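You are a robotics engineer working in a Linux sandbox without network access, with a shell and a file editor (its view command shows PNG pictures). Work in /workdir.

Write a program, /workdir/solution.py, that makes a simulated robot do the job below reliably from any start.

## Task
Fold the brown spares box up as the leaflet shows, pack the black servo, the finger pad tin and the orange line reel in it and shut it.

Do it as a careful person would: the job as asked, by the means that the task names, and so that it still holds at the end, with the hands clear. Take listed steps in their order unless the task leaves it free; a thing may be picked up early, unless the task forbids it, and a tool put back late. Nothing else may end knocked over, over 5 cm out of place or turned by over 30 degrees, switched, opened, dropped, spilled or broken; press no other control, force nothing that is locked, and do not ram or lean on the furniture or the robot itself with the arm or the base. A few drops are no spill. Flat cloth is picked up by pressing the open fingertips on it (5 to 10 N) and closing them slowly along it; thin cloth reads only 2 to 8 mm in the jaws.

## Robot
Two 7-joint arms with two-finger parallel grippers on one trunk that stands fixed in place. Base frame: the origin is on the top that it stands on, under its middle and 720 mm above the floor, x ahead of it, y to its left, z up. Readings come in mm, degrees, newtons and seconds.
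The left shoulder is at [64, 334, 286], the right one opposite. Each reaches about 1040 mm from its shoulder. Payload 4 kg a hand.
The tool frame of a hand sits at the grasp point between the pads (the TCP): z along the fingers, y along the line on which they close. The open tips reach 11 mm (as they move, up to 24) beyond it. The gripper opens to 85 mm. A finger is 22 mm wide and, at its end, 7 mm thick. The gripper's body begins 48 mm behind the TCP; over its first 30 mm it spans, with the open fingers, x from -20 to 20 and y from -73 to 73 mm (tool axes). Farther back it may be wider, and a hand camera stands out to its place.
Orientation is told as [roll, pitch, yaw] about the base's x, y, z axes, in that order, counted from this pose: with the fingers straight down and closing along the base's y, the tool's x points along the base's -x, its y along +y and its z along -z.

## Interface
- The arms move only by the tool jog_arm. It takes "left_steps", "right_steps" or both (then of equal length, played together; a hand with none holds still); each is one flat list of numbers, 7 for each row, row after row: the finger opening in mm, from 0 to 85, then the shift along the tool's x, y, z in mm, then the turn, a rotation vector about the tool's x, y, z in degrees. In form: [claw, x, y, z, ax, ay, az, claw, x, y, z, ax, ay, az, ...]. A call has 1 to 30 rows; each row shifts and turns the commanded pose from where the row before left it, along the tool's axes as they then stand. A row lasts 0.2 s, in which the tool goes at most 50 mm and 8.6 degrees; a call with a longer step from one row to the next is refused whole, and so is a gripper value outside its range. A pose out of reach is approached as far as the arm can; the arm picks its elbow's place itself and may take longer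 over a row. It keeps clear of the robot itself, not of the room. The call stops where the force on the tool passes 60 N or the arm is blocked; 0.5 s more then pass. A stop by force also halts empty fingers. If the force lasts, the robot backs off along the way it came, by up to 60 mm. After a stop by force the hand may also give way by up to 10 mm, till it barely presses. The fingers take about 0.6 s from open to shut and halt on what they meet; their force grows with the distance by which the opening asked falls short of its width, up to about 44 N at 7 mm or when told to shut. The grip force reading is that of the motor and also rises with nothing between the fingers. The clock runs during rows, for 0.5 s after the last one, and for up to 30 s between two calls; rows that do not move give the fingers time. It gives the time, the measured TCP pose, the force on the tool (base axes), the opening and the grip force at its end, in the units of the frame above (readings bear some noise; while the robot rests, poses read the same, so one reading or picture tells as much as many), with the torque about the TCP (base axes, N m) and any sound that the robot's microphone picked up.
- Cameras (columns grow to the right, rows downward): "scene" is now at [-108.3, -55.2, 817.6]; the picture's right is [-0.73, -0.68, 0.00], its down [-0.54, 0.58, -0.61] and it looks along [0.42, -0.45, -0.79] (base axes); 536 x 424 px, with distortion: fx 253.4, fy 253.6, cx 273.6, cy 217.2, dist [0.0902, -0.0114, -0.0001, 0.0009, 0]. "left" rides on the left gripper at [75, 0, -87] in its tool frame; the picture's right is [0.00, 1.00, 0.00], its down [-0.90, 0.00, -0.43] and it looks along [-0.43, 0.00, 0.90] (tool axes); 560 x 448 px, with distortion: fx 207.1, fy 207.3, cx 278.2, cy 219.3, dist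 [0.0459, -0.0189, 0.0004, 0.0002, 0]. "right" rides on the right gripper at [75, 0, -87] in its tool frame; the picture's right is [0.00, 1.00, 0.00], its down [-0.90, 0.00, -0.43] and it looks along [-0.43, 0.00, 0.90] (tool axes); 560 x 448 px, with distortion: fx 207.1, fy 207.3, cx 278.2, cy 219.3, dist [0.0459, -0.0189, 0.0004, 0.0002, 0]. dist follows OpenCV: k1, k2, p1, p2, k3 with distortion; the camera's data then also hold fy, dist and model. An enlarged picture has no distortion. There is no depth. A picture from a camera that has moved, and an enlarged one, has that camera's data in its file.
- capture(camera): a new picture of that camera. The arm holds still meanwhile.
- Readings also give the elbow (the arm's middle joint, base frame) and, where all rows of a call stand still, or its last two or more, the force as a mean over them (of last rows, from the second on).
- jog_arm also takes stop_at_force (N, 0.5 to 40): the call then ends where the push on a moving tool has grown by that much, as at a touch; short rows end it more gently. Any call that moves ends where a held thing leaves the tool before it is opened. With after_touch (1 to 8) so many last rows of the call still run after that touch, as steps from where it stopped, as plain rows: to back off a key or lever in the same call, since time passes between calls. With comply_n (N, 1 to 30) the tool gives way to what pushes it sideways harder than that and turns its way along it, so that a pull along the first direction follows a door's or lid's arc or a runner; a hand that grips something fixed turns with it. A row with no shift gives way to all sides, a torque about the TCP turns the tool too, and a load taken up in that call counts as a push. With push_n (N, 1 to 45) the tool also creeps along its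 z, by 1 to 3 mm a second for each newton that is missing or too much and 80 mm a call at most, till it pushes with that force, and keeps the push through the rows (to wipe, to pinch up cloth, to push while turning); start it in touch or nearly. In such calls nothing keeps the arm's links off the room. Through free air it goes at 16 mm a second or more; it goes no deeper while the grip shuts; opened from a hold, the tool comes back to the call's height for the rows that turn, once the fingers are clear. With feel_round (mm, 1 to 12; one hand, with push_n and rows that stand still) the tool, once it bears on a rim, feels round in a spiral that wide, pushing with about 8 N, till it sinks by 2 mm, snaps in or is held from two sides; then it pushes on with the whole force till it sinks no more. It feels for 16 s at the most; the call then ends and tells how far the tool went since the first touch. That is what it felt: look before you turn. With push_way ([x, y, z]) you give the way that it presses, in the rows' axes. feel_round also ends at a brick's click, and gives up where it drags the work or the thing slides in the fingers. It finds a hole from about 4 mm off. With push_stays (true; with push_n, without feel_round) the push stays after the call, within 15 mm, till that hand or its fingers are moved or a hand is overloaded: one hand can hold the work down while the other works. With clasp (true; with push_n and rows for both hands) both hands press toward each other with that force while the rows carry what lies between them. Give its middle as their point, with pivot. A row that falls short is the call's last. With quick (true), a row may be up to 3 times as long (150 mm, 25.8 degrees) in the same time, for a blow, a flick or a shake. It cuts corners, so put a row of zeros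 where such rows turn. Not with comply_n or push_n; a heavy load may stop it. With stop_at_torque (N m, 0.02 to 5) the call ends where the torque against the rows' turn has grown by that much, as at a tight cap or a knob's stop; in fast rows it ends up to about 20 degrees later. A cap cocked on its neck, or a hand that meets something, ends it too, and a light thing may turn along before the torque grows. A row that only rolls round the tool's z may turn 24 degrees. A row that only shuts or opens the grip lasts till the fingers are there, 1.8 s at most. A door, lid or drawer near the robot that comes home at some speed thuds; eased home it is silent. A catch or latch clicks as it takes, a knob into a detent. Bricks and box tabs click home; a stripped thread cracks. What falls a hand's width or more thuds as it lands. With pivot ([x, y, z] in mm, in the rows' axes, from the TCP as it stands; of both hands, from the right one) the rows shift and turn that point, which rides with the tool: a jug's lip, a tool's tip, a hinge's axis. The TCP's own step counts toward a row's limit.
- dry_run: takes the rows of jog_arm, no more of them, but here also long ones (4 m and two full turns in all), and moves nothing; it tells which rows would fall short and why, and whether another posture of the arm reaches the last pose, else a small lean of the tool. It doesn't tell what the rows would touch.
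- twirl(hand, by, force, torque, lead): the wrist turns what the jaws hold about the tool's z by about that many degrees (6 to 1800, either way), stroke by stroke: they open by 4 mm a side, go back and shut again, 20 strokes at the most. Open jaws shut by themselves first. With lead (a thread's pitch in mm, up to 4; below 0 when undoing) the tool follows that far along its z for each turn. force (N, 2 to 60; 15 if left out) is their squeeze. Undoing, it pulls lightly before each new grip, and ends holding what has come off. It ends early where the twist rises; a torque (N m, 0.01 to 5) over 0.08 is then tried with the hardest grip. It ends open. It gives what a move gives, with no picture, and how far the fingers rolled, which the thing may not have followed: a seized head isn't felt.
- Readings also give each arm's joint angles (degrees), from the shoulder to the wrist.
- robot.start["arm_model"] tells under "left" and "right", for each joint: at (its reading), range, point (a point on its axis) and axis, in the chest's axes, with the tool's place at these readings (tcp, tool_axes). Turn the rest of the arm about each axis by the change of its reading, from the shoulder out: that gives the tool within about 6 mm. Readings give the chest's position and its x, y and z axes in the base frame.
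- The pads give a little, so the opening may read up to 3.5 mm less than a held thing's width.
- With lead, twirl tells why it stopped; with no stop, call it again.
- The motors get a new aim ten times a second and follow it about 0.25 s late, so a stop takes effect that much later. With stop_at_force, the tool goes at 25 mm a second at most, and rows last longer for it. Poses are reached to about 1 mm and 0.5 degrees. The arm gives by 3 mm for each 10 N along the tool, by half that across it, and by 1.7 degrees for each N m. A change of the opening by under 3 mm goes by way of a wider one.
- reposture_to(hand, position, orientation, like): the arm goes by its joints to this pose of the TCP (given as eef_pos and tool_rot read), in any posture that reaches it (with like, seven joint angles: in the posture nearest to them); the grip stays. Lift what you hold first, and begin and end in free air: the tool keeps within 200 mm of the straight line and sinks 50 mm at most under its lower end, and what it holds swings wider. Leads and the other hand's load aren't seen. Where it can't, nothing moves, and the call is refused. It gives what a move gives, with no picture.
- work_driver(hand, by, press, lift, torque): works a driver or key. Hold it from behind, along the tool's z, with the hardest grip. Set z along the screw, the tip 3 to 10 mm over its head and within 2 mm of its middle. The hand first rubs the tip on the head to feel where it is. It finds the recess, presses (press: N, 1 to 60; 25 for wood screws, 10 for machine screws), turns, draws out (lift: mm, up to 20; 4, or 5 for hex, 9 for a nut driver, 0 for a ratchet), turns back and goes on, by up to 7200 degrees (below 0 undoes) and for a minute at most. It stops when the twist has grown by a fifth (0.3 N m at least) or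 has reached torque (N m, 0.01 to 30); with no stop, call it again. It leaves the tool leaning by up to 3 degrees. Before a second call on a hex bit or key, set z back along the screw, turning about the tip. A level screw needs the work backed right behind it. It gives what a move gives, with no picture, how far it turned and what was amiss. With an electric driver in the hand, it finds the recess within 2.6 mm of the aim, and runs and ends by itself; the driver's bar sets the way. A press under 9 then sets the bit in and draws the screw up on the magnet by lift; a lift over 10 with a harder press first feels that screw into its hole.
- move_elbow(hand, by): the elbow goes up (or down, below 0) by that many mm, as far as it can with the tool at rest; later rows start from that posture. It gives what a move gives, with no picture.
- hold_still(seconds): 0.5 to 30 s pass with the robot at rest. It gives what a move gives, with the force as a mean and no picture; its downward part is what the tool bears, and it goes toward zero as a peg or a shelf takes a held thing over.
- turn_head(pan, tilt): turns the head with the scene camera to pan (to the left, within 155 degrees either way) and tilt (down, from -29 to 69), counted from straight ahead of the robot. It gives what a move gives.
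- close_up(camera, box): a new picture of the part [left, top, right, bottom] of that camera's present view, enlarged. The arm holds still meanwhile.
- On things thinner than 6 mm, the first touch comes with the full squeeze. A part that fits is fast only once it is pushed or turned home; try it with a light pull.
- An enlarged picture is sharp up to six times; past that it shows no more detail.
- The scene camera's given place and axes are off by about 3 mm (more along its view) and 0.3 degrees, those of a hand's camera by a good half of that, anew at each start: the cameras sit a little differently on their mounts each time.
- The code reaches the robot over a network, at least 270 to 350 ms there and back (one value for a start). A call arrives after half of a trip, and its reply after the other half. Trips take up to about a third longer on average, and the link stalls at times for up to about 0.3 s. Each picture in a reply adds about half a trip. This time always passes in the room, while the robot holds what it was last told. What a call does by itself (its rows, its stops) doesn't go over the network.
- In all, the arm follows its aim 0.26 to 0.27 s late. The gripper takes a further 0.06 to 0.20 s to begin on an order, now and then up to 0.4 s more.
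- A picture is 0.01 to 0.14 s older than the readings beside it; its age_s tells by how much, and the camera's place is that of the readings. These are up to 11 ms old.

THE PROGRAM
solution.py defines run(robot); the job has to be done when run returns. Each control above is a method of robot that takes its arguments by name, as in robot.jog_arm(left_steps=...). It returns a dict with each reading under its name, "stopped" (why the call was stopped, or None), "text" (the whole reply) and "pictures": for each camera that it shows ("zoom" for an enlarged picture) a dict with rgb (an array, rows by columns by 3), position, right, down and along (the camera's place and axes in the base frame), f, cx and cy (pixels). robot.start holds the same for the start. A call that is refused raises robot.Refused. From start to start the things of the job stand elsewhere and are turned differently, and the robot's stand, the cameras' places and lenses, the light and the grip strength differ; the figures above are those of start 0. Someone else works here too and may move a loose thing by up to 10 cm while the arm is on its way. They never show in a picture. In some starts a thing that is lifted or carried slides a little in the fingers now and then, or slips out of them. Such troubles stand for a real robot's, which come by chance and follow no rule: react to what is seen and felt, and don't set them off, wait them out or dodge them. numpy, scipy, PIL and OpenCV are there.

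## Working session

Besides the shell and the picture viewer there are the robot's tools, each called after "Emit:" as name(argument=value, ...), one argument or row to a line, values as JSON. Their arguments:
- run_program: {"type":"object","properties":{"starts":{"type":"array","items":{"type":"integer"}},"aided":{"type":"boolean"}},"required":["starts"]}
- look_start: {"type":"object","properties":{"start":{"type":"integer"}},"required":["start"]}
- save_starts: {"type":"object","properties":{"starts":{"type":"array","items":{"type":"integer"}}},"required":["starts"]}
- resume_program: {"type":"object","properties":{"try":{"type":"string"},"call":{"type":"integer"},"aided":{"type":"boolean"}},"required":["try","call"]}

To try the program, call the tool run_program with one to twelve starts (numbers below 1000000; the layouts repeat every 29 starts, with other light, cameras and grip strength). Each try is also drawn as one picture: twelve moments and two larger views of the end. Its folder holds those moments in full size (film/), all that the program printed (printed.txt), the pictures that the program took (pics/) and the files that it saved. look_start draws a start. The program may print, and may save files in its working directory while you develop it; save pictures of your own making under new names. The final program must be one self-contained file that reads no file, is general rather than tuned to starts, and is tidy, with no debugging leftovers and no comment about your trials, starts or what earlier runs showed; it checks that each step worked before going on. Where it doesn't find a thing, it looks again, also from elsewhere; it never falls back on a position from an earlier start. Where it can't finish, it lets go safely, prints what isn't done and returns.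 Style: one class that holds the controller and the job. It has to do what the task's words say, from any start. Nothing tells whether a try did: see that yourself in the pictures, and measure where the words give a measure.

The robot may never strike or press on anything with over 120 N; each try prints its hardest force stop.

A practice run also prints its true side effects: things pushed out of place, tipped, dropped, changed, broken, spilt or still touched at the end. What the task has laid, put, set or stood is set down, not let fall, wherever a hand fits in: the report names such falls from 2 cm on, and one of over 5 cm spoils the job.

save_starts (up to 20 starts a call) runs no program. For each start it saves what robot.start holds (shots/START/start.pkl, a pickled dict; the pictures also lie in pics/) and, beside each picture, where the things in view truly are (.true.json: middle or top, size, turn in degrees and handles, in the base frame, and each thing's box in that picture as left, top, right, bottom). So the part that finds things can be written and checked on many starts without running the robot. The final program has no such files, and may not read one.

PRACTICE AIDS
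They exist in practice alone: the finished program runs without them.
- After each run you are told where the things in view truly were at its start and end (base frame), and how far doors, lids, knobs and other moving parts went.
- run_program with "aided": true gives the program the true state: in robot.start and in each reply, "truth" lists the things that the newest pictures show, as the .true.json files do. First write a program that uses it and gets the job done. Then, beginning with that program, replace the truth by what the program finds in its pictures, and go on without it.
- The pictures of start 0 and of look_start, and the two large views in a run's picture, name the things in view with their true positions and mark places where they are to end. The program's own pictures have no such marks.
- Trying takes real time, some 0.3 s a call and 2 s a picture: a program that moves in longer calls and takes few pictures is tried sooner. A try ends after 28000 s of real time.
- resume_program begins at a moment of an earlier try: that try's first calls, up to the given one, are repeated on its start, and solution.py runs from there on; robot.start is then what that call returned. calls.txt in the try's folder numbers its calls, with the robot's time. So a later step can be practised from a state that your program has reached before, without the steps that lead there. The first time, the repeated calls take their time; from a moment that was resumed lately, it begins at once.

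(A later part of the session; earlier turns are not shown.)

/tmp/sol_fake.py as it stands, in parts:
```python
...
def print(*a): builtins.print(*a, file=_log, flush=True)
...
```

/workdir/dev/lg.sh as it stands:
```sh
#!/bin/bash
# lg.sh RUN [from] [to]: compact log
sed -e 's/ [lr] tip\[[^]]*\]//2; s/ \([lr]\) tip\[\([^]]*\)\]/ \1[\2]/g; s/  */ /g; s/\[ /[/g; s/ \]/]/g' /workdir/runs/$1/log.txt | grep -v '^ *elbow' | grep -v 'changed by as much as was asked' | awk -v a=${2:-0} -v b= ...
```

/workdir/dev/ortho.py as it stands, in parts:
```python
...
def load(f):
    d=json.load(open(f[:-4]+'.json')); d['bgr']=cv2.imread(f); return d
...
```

```bash
cd /workdir; for s in 29 53; do ls runs/068_start$s/pics | grep png | head -90 | sed 's/.png//' | tr '\n' ' '; echo; done; awk '{printf "%s:%s:%s ", $1,int($2),substr($4,1,3)}' runs/068_start29/calls.txt | cut -c1-2600; ls dev
```

```text
000_left 000_right 000_scene 002_scene 006_right 009_right 022_right 026_right 039_right 043_left 048_left 052_left 054_right 065_left 066_right 071_left 072_right 083_left 084_right 091_left 092_right 1000_left 1001_scene 1004_right 1005_scene 1008_right 1009_scene 100_left 1012_right 1013_scene 101_right 106_left 107_right 114_left 115_right 118_left 120_right 127_left 128_right 130_right 139_scene 140_left 141_right 142_left 143_right 144_scene 147_right 148_scene 151_right 152_scene 155_right 156_scene 159_left 160_scene 164_right 165_scene 169_right 170_scene 173_right 174_scene 176_scene 177_left 178_right 180_scene 181_left 182_right 183_scene 186_right 187_scene 190_right 191_scene 195_left 196_scene 199_right 200_scene 203_right 204_scene 207_right 208_scene 212_right 213_scene 215_scene 216_left 217_right 218_left 219_right 220_scene 223_right 224_scene 228_right 
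000_left 000_right 000_scene 002_scene 006_right 010_right 019_scene 020_left 021_right 023_scene 024_left 025_right 026_scene 034_right 035_scene 044_right 045_scene 047_right 063_right 067_right 069_right 083_right 087_left 092_left 095_left 1000_left 1001_right 1002_scene 1005_right 1006_scene 100_left 1011_right 1012_scene 1015_right 1016_scene 1019_left 1020_scene 1023_right 1024_scene 1028_right 1029_scene 1032_right 1033_scene 1035_scene 1036_left 1037_right 1038_left 1039_right 1040_scene 1043_right 1044_scene 1049_right 1050_scene 1053_right 1054_scene 1057_left 1058_scene 1061_right 1062_scene 1066_right 1067_scene 1070_right 1071_scene 110_left 111_right 120_left 121_right 125_left 126_right 138_left 139_right 147_left 148_right 155_left 156_right 162_left 163_right 170_left 171_right 176_left 177_right 184_left 185_right 187_right 188_scene 193_right 194_scene 197_left 198_scene 201_right 
1:2:jog 2:2:cap 3:33:jog 4:36:jog 5:36:cap 6:40:jog 7:40:cap 8:43:jog 9:45:jog 10:47:jog 11:48:jog 12:50:jog 13:52:jog 14:55:jog 15:56:jog 16:58:jog 17:58:cap 18:62:jog 19:63:mov 20:64:cap 21:66:jog 22:68:jog 23:70:jog 24:72:jog 25:74:jog 26:75:jog 27:78:jog 28:80:jog 29:82:jog 30:83:cap 31:87:jog 32:90:jog 33:90:cap 34:92:jog 35:94:jog 36:97:jog 37:97:cap 38:100:jog 39:103:jog 40:103:cap 41:103:cap 42:106:jog 43:108:jog 44:112:jog 45:118:jog 46:120:jog 47:121:jog 48:124:jog 49:125:cap 50:125:cap 51:129:jog 52:130:jog 53:131:mov 54:132:cap 55:132:cap 56:136:jog 57:137:jog 58:139:jog 59:142:jog 60:147:jog 61:150:jog 62:151:jog 63:154:jog 64:155:cap 65:155:cap 66:159:jog 67:162:jog 68:165:jog 69:169:jog 70:169:cap 71:170:cap 72:177:jog 73:178:jog 74:184:jog 75:185:jog 76:188:jog 77:188:cap 78:189:cap 79:193:jog 80:196:jog 81:199:jog 82:199:cap 83:200:cap 84:207:jog 85:209:jog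 86:214:jog 87:215:jog 88:218:jog 89:218:cap 90:219:cap 91:223:jog 92:225:jog 93:225:cap 94:226:cap 95:233:jog 96:234:jog 97:240:jog 98:242:jog 99:244:jog 100:245:cap 101:245:cap 102:251:jog 103:251:cap 104:254:jog 105:256:jog 106:258:jog 107:260:jog 108:262:jog 109:265:jog 110:266:tur 111:267:cap 112:267:cap 113:268:cap 114:269:cap 115:269:cap 116:270:cap 117:274:jog 118:275:tur 119:275:cap 120:276:cap 121:279:jog 122:281:tur 123:281:cap 124:282:cap 125:285:jog 126:286:tur 127:286:cap 128:287:cap 129:289:jog 130:291:tur 131:291:cap 132:292:cap 133:294:jog 134:297:jog 135:298:tur 136:298:cap 137:299:cap 138:302:jog 139:305:jog 140:307:tur 141:307:cap 142:308:cap 143:312:jog 144:314:tur 145:315:cap 146:315:cap 147:317:tur 148:318:cap 149:318:cap 150:319:cap 151:321:tur 152:321:cap 153:323:cap 154:323:cap 155:324:cap 156:327:jog 157:328:tur 158:328:cap 159:329:cap 160:333:jog 161:335:tur 162:336:cap 163:336:cap 164:339:jog 165:341:jog 166:342:tur 167:342:cap 168:343:cap 169:346:jog 170:347:tur 171:348:cap 172:348:cap 173:351:jog 174:352:tur 175:353:cap 176:353:cap 177:358:jog 178:360:tur 179:360:cap 180:361:cap 181:364:jog 182:367:jog 183:369:tur 184:369:cap 185:370:cap 186:372:tur 187:372:cap 188:373:cap 189:373:cap 190:374:cap 191:375:cap 192:375:cap 193:378:jog 194:379:tur 195:380:cap 196:380:cap 197:382:jog 198:386:jog 199:388:tur 200:389:cap 201:389:cap 202:393:jog 203:395:tur 204:395:cap 205:396:cap 206:398:jog 207:399:tur 208:400:cap 209:400:cap 210:404:jog 211:406:tur 212:406:cap 213:407:cap 214:410:jog 215:413:jog 216:414:mov 217:417:jog 218:418:tur 219:419:cap 220:419:cap 221:422:jog 222:425:jog 223:427:tur 224:427:cap 225:428:cap 226:430:tur 227:430:cap 228:431:cap 229:431:cap
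base.py
boxrep.py
calls.py
devjob.py
e1.py
e10.py
e11.py
e12.py
e13.py
e14.py
e2.py
e20.py
e21.py
e22.py
e23.py
e24.py
e25.py
e26.py
e3.py
e4.py
e5.py
e6.py
e7.py
e8.py
e9.py
e9f.py
ed.py
fake.py
final.sh
grips.py
kin.py
last.py
lg.sh
maps.py
mk.sh
off.py
ortho.py
replay.py
sheet.py
```

```bash
cd /workdir; cat > /tmp/mont.py <<'E'
import sys,cv2,numpy as np
run=sys.argv[1]; names=sys.argv[2:]
ims=[]
for n in names:
    im=cv2.imread(f'/workdir/runs/{run}/pics/{n}.png'); im=cv2.resize(im,(520,416)); cv2.putText(im,n,(5,18),0,.6,(0,255,255),2); ims.append(im)
while len(ims)%3: ims.append(0*ims[0])
cv2.imwrite('/tmp/m.png',np.vstack([np.hstack(ims[i:i+3]) for i in range(0,len(ims),3)]))
E
python /tmp/mont.py 068_start29 006_right 022_right 039_right 130_right 139_scene 141_right; python - <<'E'
import json
for n in ('006_right','009_right','022_right','026_right','039_right','130_right','141_right'):
    d=json.load(open(f'/workdir/runs/068_start29/pics/{n}.json')); print(n,d['position'],d['along'])
E
```

```text
006_right [545.8, -570.2, 188.1] [-0.4326, 0.0022, -0.9016]
009_right [543.0, -611.8, 186.7] [-0.3727, 0.2169, -0.9022]
022_right [584.9, -739.2, 186.2] [-0.3721, 0.2166, -0.9025]
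026_right [469.9, -620.7, 206.6] [-0.1873, -0.0682, -0.98]
039_right [689.2, -731.5, 203.9] [-0.1986, 0.0021, -0.9801]
130_right [642.8, -392.9, 206.9] [-0.1861, -0.0676, -0.9802]
141_right [840.5, -428.1, 204.7] [-0.2011, 0.0006, -0.9796]
```

View /tmp/m.png

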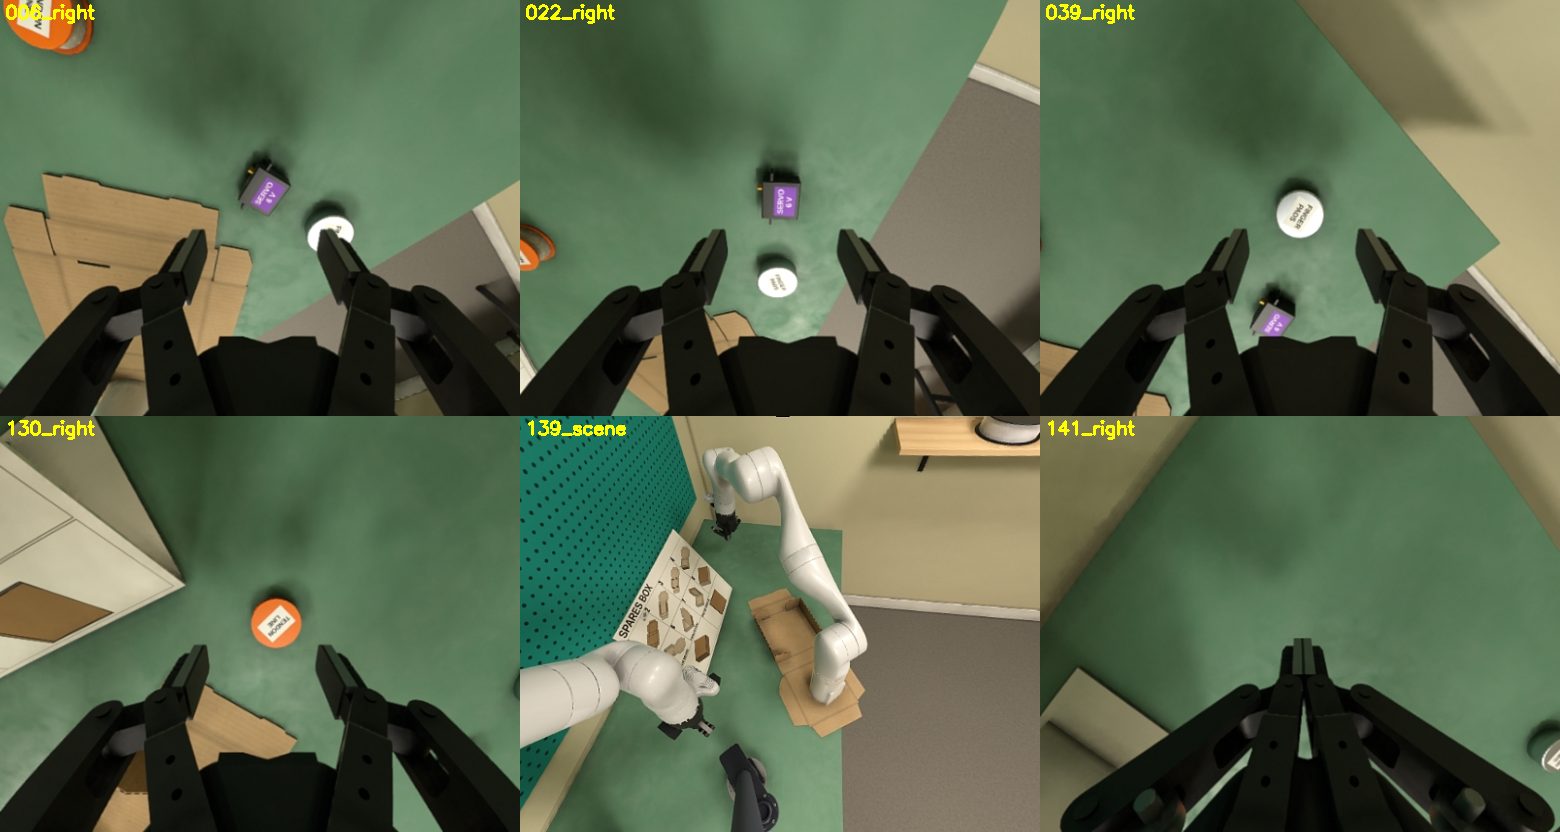

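```bash
cd /workdir; awk '{printf "%s:%s:%s ", $1,int($2),substr($4,1,3)}' runs/068_start53/calls.txt | cut -c1-900; echo; awk 'NR>135 && NR<175 {printf "%s:%s:%s ", $1,int($2),substr($4,1,3)}' runs/068_start53/calls.txt; python /tmp/mont.py 068_start53 006_right 010_right 021_right 034_right 044_right 047_right 063_right 187_right 193_right
```

```text
1:3:jog 2:3:cap 3:27:jog 4:30:jog 5:30:cap 6:34:jog 7:35:mov 8:35:cap 9:38:jog 10:40:jog 11:42:jog 12:44:jog 13:45:jog 14:46:tur 15:46:cap 16:47:cap 17:47:cap 18:49:tur 19:50:cap 20:52:cap 21:52:cap 22:53:cap 23:55:jog 24:58:jog 25:64:jog 26:65:mov 27:67:tur 28:67:cap 29:68:cap 30:72:jog 31:75:jog 32:78:mov 33:81:jog 34:83:mov 35:85:tur 36:86:cap 37:86:cap 38:89:jog 39:89:cap 40:92:jog 41:94:jog 42:96:jog 43:97:jog 44:99:jog 45:102:jog 46:104:mov 47:105:jog 48:108:jog 49:109:jog 50:111:jog 51:111:cap 52:115:jog 53:117:jog 54:117:cap 55:119:jog 56:120:cap 57:122:jog 58:124:jog 59:126:jog 60:127:jog 61:131:jog 62:132:mov 63:134:jog 64:137:jog 65:138:jog 66:140:jog 67:140:cap 68:143:jog 69:146:jog 70:147:cap 71:149:jog 72:153:jog 73:155:jog 74:155:cap 75:159:jog 76:160:jog 77:160:cap 78:162:jog 79:164:jog 80:166:jog 81:166:cap 82:169:jog 83:171:mov 84:174:jog 85:176:mov 86:179:jog 87:183:jo

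136:293:jog 137:294:jog 138:299:jog 139:301:jog 140:303:jog 141:304:cap 142:304:cap 143:307:jog 144:309:mov 145:311:jog 146:311:cap 147:312:cap 148:319:jog 149:320:jog 150:326:jog 151:327:jog 152:329:jog 153:330:cap 154:330:cap 155:335:jog 156:335:cap 157:337:cap 158:340:jog 159:341:mov 160:344:jog 161:346:tur 162:346:cap 163:347:cap 164:350:jog 165:352:tur 166:352:cap 167:352:cap 168:357:jog 169:358:tur 170:359:cap 171:359:cap 172:363:jog 173:364:tur 174:364:cap 
```

View /tmp/m.png

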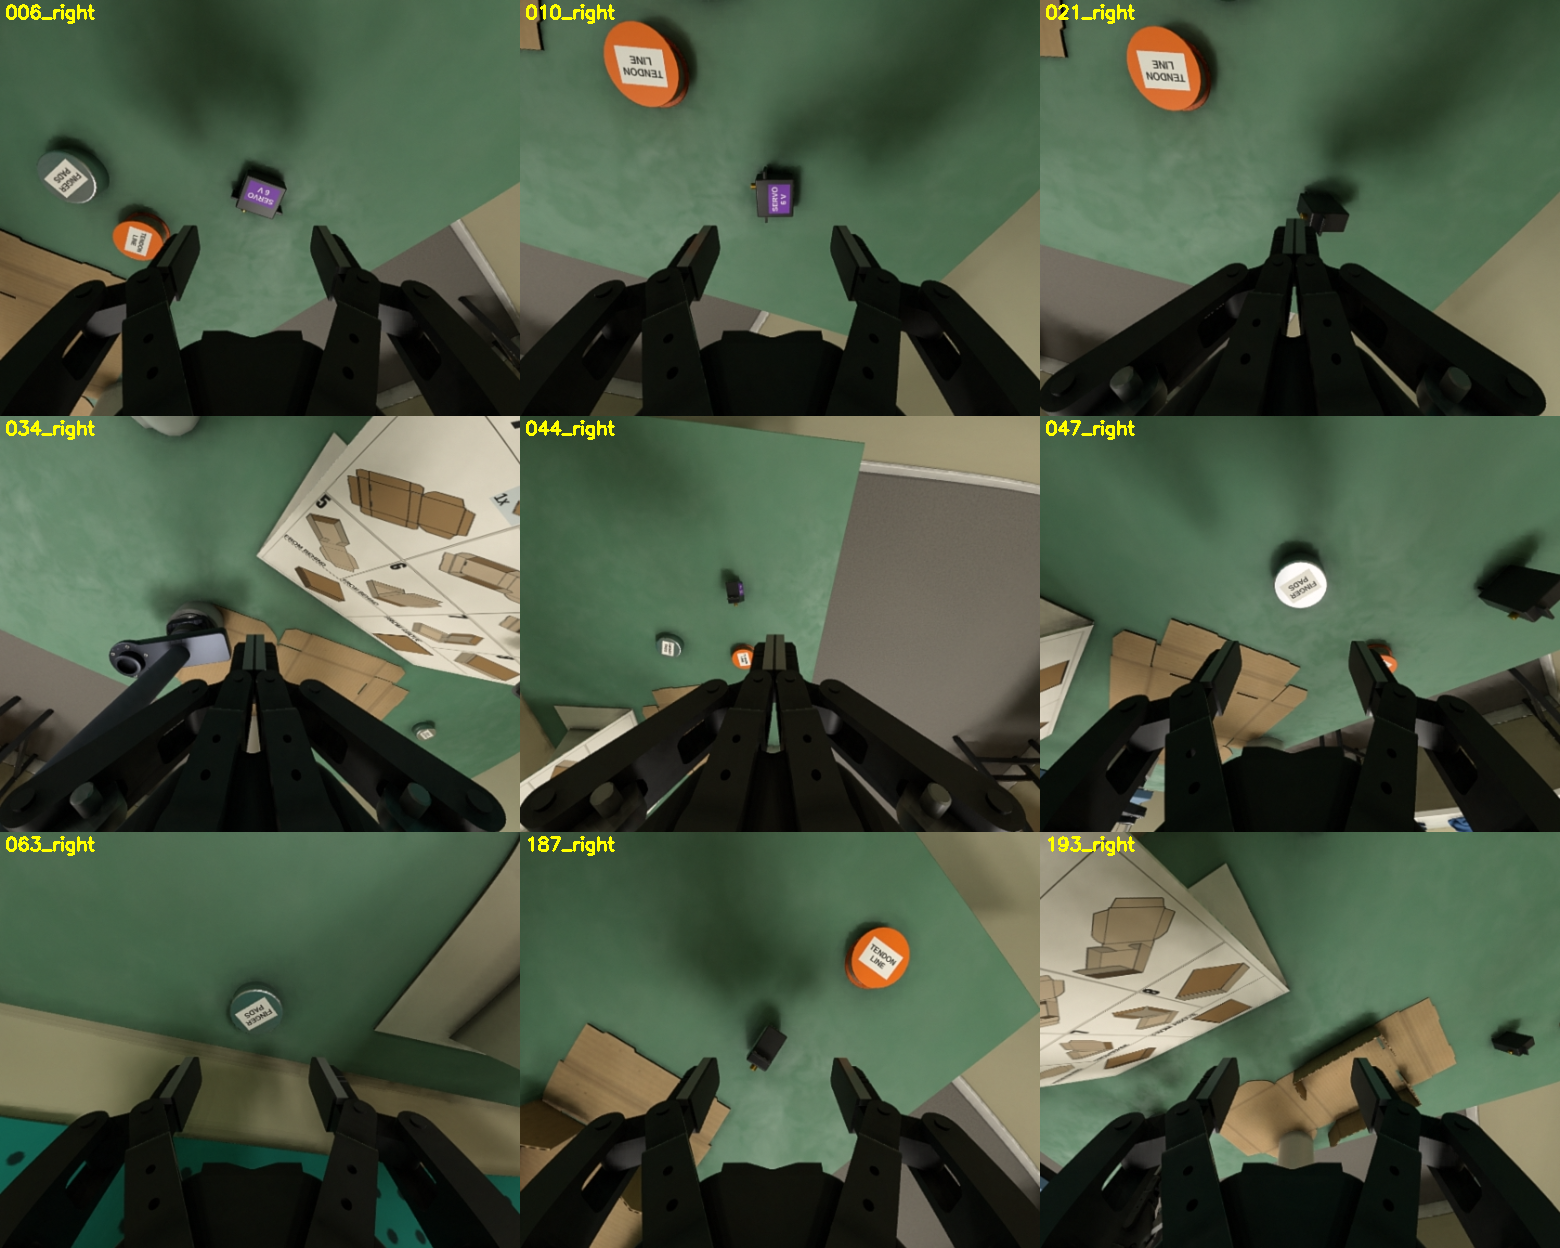

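```bash
cd /workdir; awk 'NR>195 && NR<345 {printf "%s:%s:%s ", $1,int($2),substr($4,1,1)}' runs/068_start49/calls.txt; echo; ls runs/068_start49/pics | grep png | sed 's/.png//; s/_left/l/; s/_right/r/; s/_scene/s/' | awk '$1+0>270 && $1+0<520' | tr '\n' ' '; dev/lg.sh 069_start49 | grep -E "PLAN|STEP (lid|BW)"; dev/lg.sh 069_start49 | tail -22 | head -19
```

```text
196:480:j 197:484:j 198:484:c 199:485:c 200:488:j 201:489:j 202:491:j 203:495:j 204:500:j 205:502:j 206:503:j 207:505:j 208:509:j 209:509:c 210:509:c 211:514:j 212:517:j 213:521:j 214:521:c 215:522:c 216:525:j 217:527:j 218:531:j 219:536:j 220:538:j 221:541:j 222:541:c 223:542:c 224:547:j 225:551:j 226:554:j 227:558:j 228:558:c 229:561:j 230:562:c 231:565:j 232:567:j 233:569:j 234:571:j 235:573:j 236:576:j 237:578:m 238:579:j 239:583:j 240:584:j 241:586:j 242:586:c 243:591:j 244:592:c 245:595:j 246:597:j 247:599:j 248:600:j 249:604:j 250:605:j 251:608:j 252:610:j 253:611:j 254:612:c 255:616:j 256:619:j 257:621:m 258:621:c 259:624:j 260:626:j 261:628:j 262:629:j 263:632:j 264:634:j 265:637:j 266:638:j 267:640:j 268:641:c 269:644:j 270:648:j 271:651:j 272:654:j 273:654:c 274:654:c 275:658:j 276:660:j 277:666:j 278:669:j 279:670:j 280:674:j 281:674:c 282:675:c 283:682:j 284:684:m 285:687:j 286:689:j 287:691:m 288:691:c 289:692:c 290:696:j 291:702:j 292:705:j 293:707:j 294:709:j 295:712:j 296:714:j 297:716:j 298:718:j 299:719:t 300:720:c 301:720:c 302:721:c 303:735:j 304:737:m 305:739:j 306:739:c 307:740:c 308:744:j 309:749:j 310:751:j 311:752:j 312:755:j 313:757:j 314:759:j 315:762:j 316:763:t 317:764:c 318:764:c 319:765:c 320:778:j 321:780:j 322:780:c 323:781:c 324:785:j 325:789:j 326:791:j 327:793:j 328:796:j 329:797:j 330:801:j 331:803:j 332:805:j 333:808:j 334:811:j 335:814:j 336:814:c 337:815:c 338:826:j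 339:830:j 340:831:t 341:832:c 342:832:c 343:833:c 344:849:t 
283l 285l 296l 300l 310l 316l 317r 324l 325r 332l 333r 345s 346l 347r 351l 352r 363s 364l 365r 368l 369r 383l 384r 388s 389l 390r 392s 393l 394r 396s 400l 406l 412l 413r 416l 417r 431l 432r 436s 437l 438r 440s 442s 443l 444r 447l 448r 461l 462r 467s 468l 469r 471s 473s 474l 475r 477s 480l 481r 495l 496r 501s 502l 503r 505s 506l 507r 509s 512l 513r 3 PLAN [195, 210, 14]RS,LS,RFE [261, 329, 3]LFE,RBE [311, 344, -23]LBE,FW,RLW,LF [285, 316, -19]LLW,BW,lid cpu 33
248 599 STEP BW 32 left at [81. 296.] 87 [-9, 16] hold [-38. -55.] 45 [6, 12]
261 632 STEP lid 10 left at [0. 368.] 90 [0, 18] hold [10. -118.] -95 [23, -21]
248 599 STEP BW 32 left at [81. 296.] 87 [-9, 16] hold [-38. -55.] 45 [6, 12]
251 611 . raised: l[83.8 117.8 187.7] e[0 2 3] F[2 4 0] | RLW99 LBE89 lid-4 LF10 
253 615 . let go: l[85.4 235.2 127.7] e[1 -1 1] F[0 0 -1] w30.0/0.1 | RLW97 LBE86 lid5 LF30 
256 618 box [309.3 334.4 -22.5] moved 4.0 err [-1.3 -3.1] 0.5 LF55/30 BW24/0
256 618 . done back wall: | lid4 
261 632 box [316.3 335.9 -23.6] moved 7.9 err [2.9 1.1] -0.6 LF58/30 BW29/0
261 632 STEP lid 10 left at [0. 368.] 90 [0, 18] hold [10. -118.] -95 [23, -21]
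262 637 . behind: l[1. 357. 41.6] e[1 -2 0] F[0 0 0] e[-1 -2 0] F[0 0 0] | 
263 643 . raise: l[0.1 103.6 193.8] e[0 0 0] F[0 0 0] e[-1 -2 0] F[-1 1 0] | lid14 LF35 
264 646 . raise: l[-0.6 79.9 67.5] e[-1 1 1] F[1 1 3] e[-1 -2 0] F[0 0 0] | RBE90 BW90 LBE90 lid52 
265 648 . clamp: l[-0.5 90.6 56.7] e[1 3 12] F[2 2 29] e[0 -2 0] F[0 -3 0] | lid58 LF31 
266 650 . feel: r[-0.2 -109.6 39.7] e[-1 -5 0] F[-1 -6 -1] | lid59 LF30 
267 653 . tuck 20: r[0.9 -116.3 57.] e[1 -2 -1] F[0 -3 -1] | lid66 LF68 
268 654 . tuck 0: r[1. -96.7 57.4] e[1 -3 -1] F[0 -3 0] | lid62 LF97 
269 658 . lower: l[-1. 90.1 51.6] e[1 3 7] F[-2 1 20] e[2 -1 0] F[-1 -1 0] | lid87 LF92 
272 665 . felt: l[-0.6 90.3 51.6] e[1 3 7] F[-1 1 20] e[0 -1 0] F[0 0 0] | lid88 LF91 
273 668 . press: l[-0.4 90.1 51.5] e[1 3 7] F[-1 1 20] e[0 -1 0] F[0 1 2] | lid93 LF87 
276 671 box [315.8 334.9 -23.2] moved 1.6 err [3. 0.9] -0.2 
283 688 box [315.8 334.9 -23.2] moved 0.0 err [3. 0.9] -0.2 
```

```bash
cd /workdir; python /tmp/mont.py 068_start49 333_right 332_left 347_right 346_left 352_right 365_right 384_right 383_left 388_scene
```

```text
(no output)
```

View /tmp/m.png

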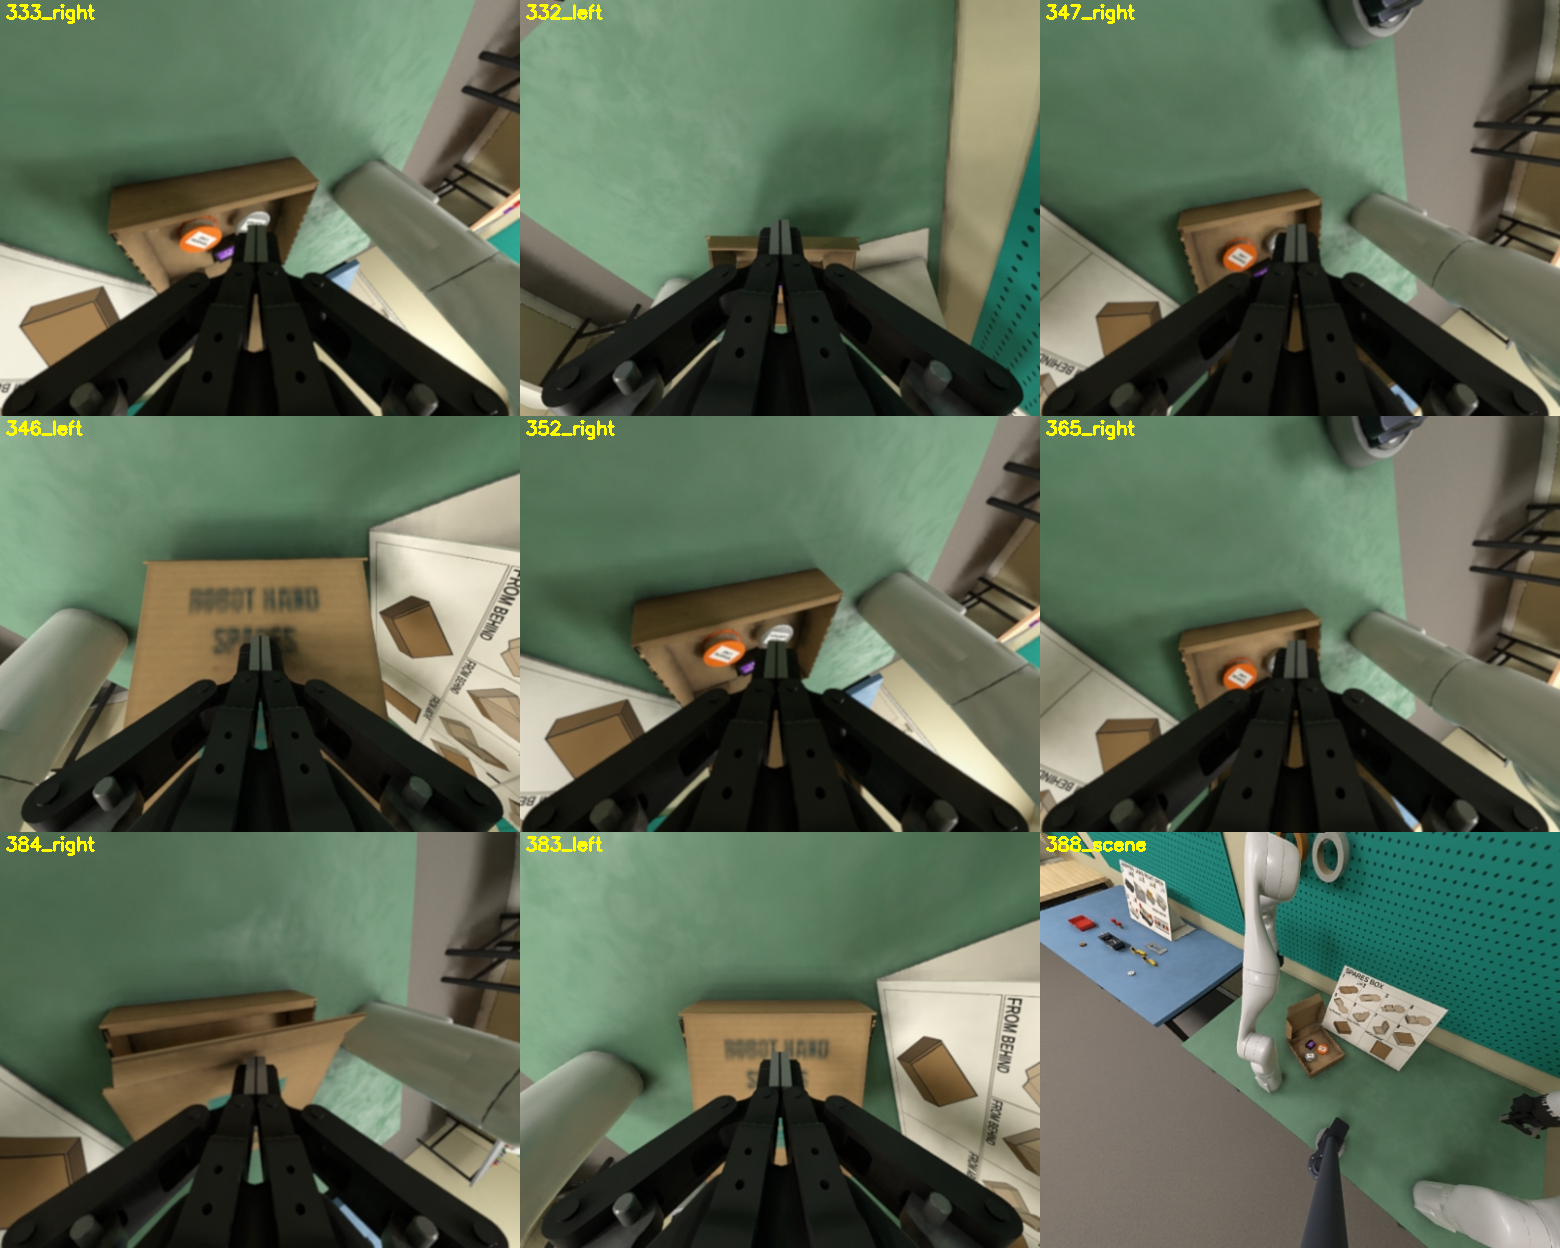

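```bash
cd /workdir; awk 'NR>320 {printf "%s:%s:%s ", $1,int($2),substr($4,1,1)}' runs/068_start54/calls.txt; echo; ls runs/068_start54/pics | grep png | sed 's/.png//; s/_left/l/; s/_right/r/; s/_scene/s/' | awk '$1+0>330' | tr '\n' ' '
```

```text
321:797:j 322:798:j 323:800:j 324:800:c 325:803:j 326:805:j 327:808:j 328:808:c 329:809:c 330:812:j 331:813:j 332:820:j 333:823:j 334:824:j 335:827:j 336:827:c 337:828:c 338:837:j 339:840:j 340:841:c 341:845:j 342:846:j 343:848:j 344:850:j 345:851:j 346:852:c 347:856:j 348:859:j 349:863:j 350:863:c 351:864:c 352:868:j 353:873:j 354:877:j 355:879:j 356:881:j 357:883:j 358:886:j 359:889:j 360:892:j 361:894:j 362:897:j 363:900:j 364:903:j 365:903:c 366:904:c 367:912:j 368:914:m 369:917:j 370:919:m 371:921:t 372:921:c 373:922:c 374:922:c 375:934:t 376:934:c 377:953:j 378:954:j 
331l 332r 334s 336r 338r 349r 352r 366r 370l 371r 379l 380r 383r 389r 393l 395r 409l 410r 417s 418l 419r 421s 
```

View /workdir/runs/068_start54/film.png

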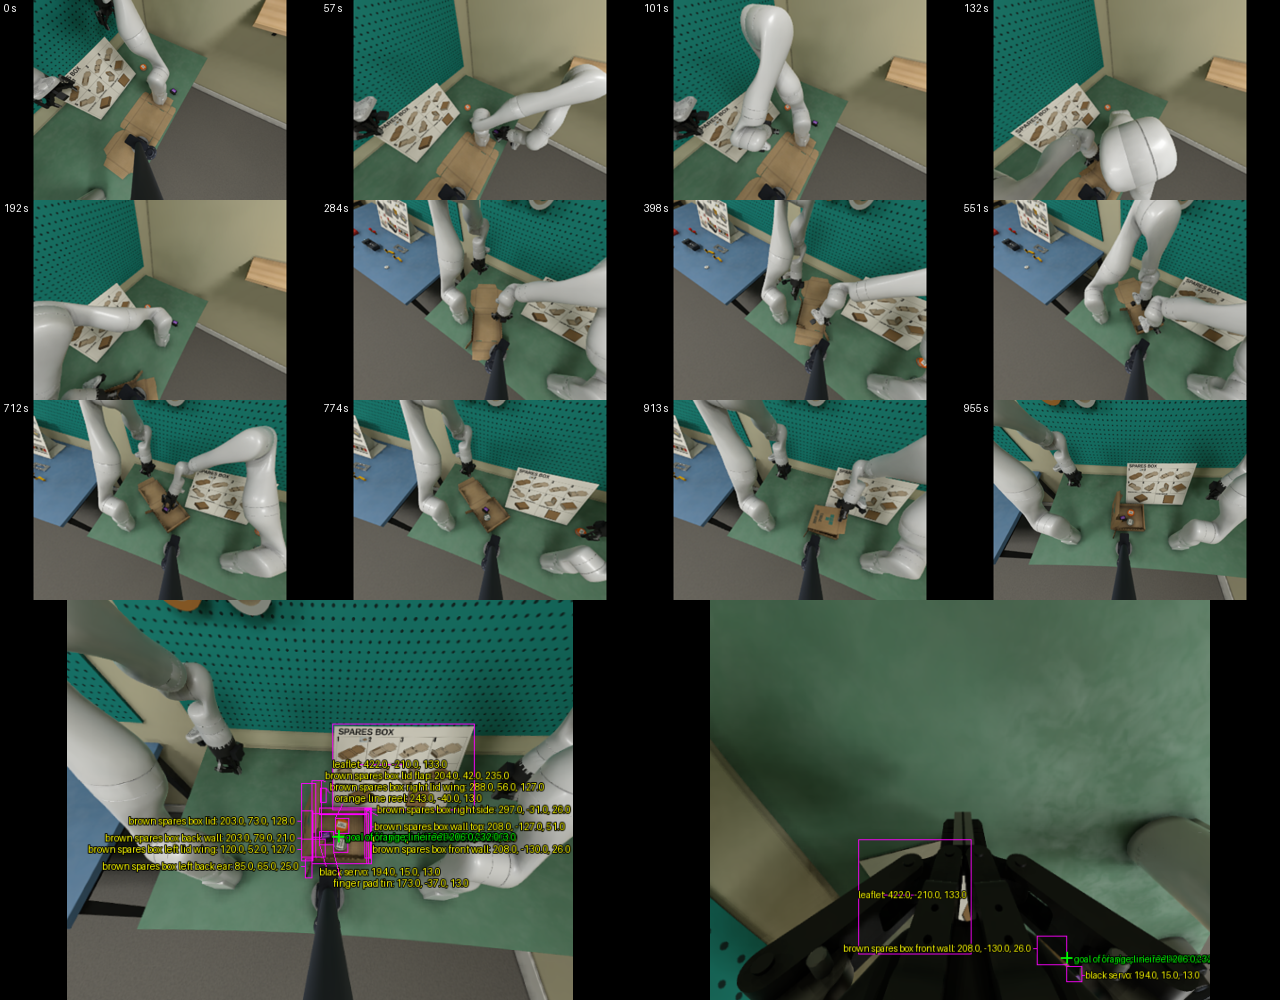

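```bash
cd /workdir; awk 'NR>60 && NR<235 {printf "%s:%s%s ", $1,int($2),substr($4,1,1)}' runs/068_start54/calls.txt; echo; ls runs/068_start54/pics | grep png | sed 's/.png//; s/_left/l/; s/_right/r/; s/_scene/s/' | awk '$1+0>70 && $1+0<290' | tr '\n' ' '; cat dev/sheet.py | head -20; dev/lg.sh 069_start54 88 190 | grep -vE "^ in|setback|KEY|PLAN"
```

```text
61:160c 62:164j 63:167m 64:171j 65:173j 66:176j 67:180j 68:182m 69:184j 70:188j 71:188c 72:189c 73:191j 74:193j 75:197j 76:202j 77:204j 78:206j 79:209j 80:210c 81:210c 82:214j 83:217j 84:221j 85:225j 86:229j 87:231j 88:234t 89:234c 90:235c 91:235c 92:269j 93:271m 94:274j 95:275c 96:278j 97:280j 98:282j 99:284j 100:285j 101:285c 102:290j 103:293j 104:296j 105:299j 106:302j 107:305m 108:308j 109:311j 110:311c 111:312c 112:319j 113:321j 114:326j 115:327j 116:330j 117:330c 118:331c 119:335j 120:337j 121:338c 122:338c 123:346j 124:347j 125:352j 126:354j 127:356j 128:356c 129:357c 130:362j 131:365j 132:369j 133:369c 134:372j 135:374j 136:376j 137:377j 138:379j 139:379c 140:383j 141:386m 142:389j 143:391m 144:393j 145:395m 146:398j 147:400m 148:400c 149:401c 150:408j 151:410j 152:415j 153:416j 154:419j 155:419c 156:420c 157:426j 158:428j 159:431j 160:431c 161:435j 162:436j 163:438j 164:440j 165:441j 166:442c 167:446j 168:449j 169:452j 170:455j 171:457m 172:457c 173:458c 174:465j 175:467j 176:472j 177:473j 178:476j 179:476c 180:477c 181:482j 182:485j 183:489j 184:490m 185:494j 186:496m 187:496c 188:497c 189:500j 190:501j 191:502j 192:504j 193:508j 194:514j 195:520j 196:525j 197:530j 198:531j 199:533j 200:535j 201:536j 202:538j 203:539j 204:540j 205:542j 206:543j 207:546j 208:547j 209:550j 210:552j 211:555j 212:555c 213:556c 214:563j 215:566j 216:569j 217:572j 218:572c 219:573c 220:575t 221:576c 222:579j 223:580j 224:583j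 225:587j 226:592j 227:594j 228:595j 229:596j 230:597j 231:600j 232:603j 233:603c 234:604c 
077r 090l 091r 101l 102r 112s 113l 114r 119r 126r 136l 137r 144l 145r 149l 150r 157l 158r 162r 169r 179l 180r 187l 188r 192r 199r 205l 206r 213l 214r 222l 223r 249l 250r 255l 256r 258s 270l 271r 274s 277l 278r 289l import cv2,glob,numpy as np,sys
run=sorted(glob.glob('runs/*'))[-1] if len(sys.argv)<2 or sys.argv[1]=='-' else glob.glob(f'runs/{sys.argv[1]}*')[0]
f=[x for x in sorted(glob.glob(run+'/pics/*.png')) if '/000_' not in x]
if len(sys.argv)>2: f=eval('f['+sys.argv[2]+']')
n=int(sys.argv[3]) if len(sys.argv)>3 else (3 if len(f)<=9 else 4)
w,h=(536,424) if n<=3 else (1800//n,int(1800//n*.79))
ims=[]
for x in f:
    im=cv2.resize(cv2.imread(x),(w,h),interpolation=cv2.INTER_AREA); cv2.putText(im,x.split('/')[-1][:-4],(4,16),0,.5,(0,255,255)); ims.append(im)
while len(ims)%n: ims.append(np.zeros_like(ims[0]))
cv2.imwrite('/tmp/a.png',np.vstack([np.hstack(ims[i:i+n]) for i in range(0,len(ims),n)])); print(run,len(f))
89 237 box [110. 142. -42.1] moved 5.5 err [2.2 -0.2] 0.9 
89 237 STEP RBE 2 left at [149. 97.] 3 [12, 20] hold [-45. 37.] 90 [1, 4]
91 248 . swept: l[48.6 46. 10.6] e[2 0 1] F[0 -2 3] e[0 4 15] F[3 -5 30] | RBE167 RS82 
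92 253 . nudged: l[102.7 72.4 32.] e[2 1 0] F[1 -1 0] e[0 4 15] F[2 -5 31] | RBE96 RS89 
96 257 box [109.5 142. -42.6] moved 1.6 err [1. -0.5] -0.6 RBE86/96
96 257 . done right back ear: | RS85 
96 257 SLIDE right 9 at [91.5 45. 50.2] z [0. 0. -1.]
99 265 box [115. 140.5 -41.3] moved 6.8 err [8. 2.1] 1.2 RBE86/96
105 276 box [259.7 149.7 -64.2] moved 7.4 err [6.6 1.4] 0.8 RBE86/96
112 290 box [255.2 156.2 -64.5] moved 7.9 err [-1.6 0.] 0.5 RBE86/96 LS93/85
112 290 STEP LFE 11 right at [-143. -97.] -175 [-5, -7] hold [1. 70.] -45 [3, -1]
114 300 . swept: r[-52.1 -55. 8.8] e[0 1 2] F[2 -4 7] e[5 -1 9] F[-1 -2 29] | LFE158 LS95 
120 308 box [246.7 156.2 -63.7] moved 8.8 err [-3.2 -8.1] 1.3 
120 308 SLIDE left 2 at [91.5 -45. 50.2] z [0. 0. -1.]
128 359 box [264.2 158.7 -59.6] moved 21.6 err [1.3 5.8] 0.4 RBE86/96 LS94/86
128 359 SLIDE left 3 at [91.5 -45. 50.2] z [0. 0. -1.]
131 363 box [262.2 157.2 -59.6] moved 2.5 err [1.6 3.3] 0.4 RBE86/96 LS94/86
137 374 box [257.5 167.5 -66.7] moved 4.3 err [0.2 4.5] 0.3 RBE86/96 LS96/86
145 393 box [251.5 163.5 -66.8] moved 7.2 err [1.4 -2.6] 0.2 RBE86/96
145 393 STEP LBE 14 left at [-149. 93.] 176 [-2, 29] hold [47. -35.] -135 [5, -1]
147 404 . swept: l[-54.8 45.4 6.8] e[0 7 -5] F[3 8 17] e[-4 2 13] F[3 -5 34] | LS79 LBE159 
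148 409 . nudged: l[-106.3 71.9 24.4] e[-4 -1 -7] F[-1 0 0] e[-4 2 13] F[2 -4 34] | LS88 LBE90 
152 413 box [254.5 165.5 -67.2] moved 3.8 err [0.1 1.] -0.2 RBE86/96
152 413 . done left back ear: | LS86 
152 413 SLIDE right 6 at [91.5 45. 50.2] z [0. 0. -1.]
156 425 box [255. 161.5 -66.6] moved 4.4 err [4.9 -0.1] 0.6 RBE86/96 LFE-37/89
162 436 box [316.1 204. -42.2] moved 6.2 err [4.9 -0.3] 0.5 RBE86/96 LFE-37/89
166 439 box [316.1 204. -41.4] moved 2.2 err [6. -0.3] 1.2 RS92/85 RBE86/96 LFE-36/89
166 439 SLIDE right 3 at [91.5 45. 50.2] z [0. 0. -1.]
169 473 box [316.6 204. -41.9] moved 1.6 err [5.6 0.] 0.7 RBE86/96 LFE-37/89
175 482 box [288.2 195.7 -41.] moved 6.7 err [7. 1.] 1.3 RBE86/96 LFE-37/89
181 496 box [284.2 193.7 -43.] moved 7.5 err [2.4 -3.2] -1.0 RS96/85 RBE86/96 LFE-37/89
181 496 STEP RFE 7 right at [144. -99.] -4 [11, -6] hold [1. 68.] -135 [2, -4]
183 505 . swept: r[47.8 -58.6 10.] e[0 -2 2] F[-1 -4 8] e[0 2 9] F[2 0 51] | RS92 RFE162 
184 511 . nudged: r[101. -71.8 30.] e[0 1 -1] F[3 0 1] e[0 2 9] F[2 -1 51] | RFE92 
188 514 box [282.2 197.7 -42.7] moved 4.5 err [1.3 -3.1] -0.7 RS94/85 RBE86/96 LFE-37/89
188 514 . done right front ear: | RS85 
END 531.6 cpu 206 ['right front ear'] 
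```

```bash
cd /workdir; python /tmp/mont.py 068_start54 144_left 145_right 157_left 158_right 187_left 188_right 213_left 214_right 258_scene
```

```text
(no output)
```

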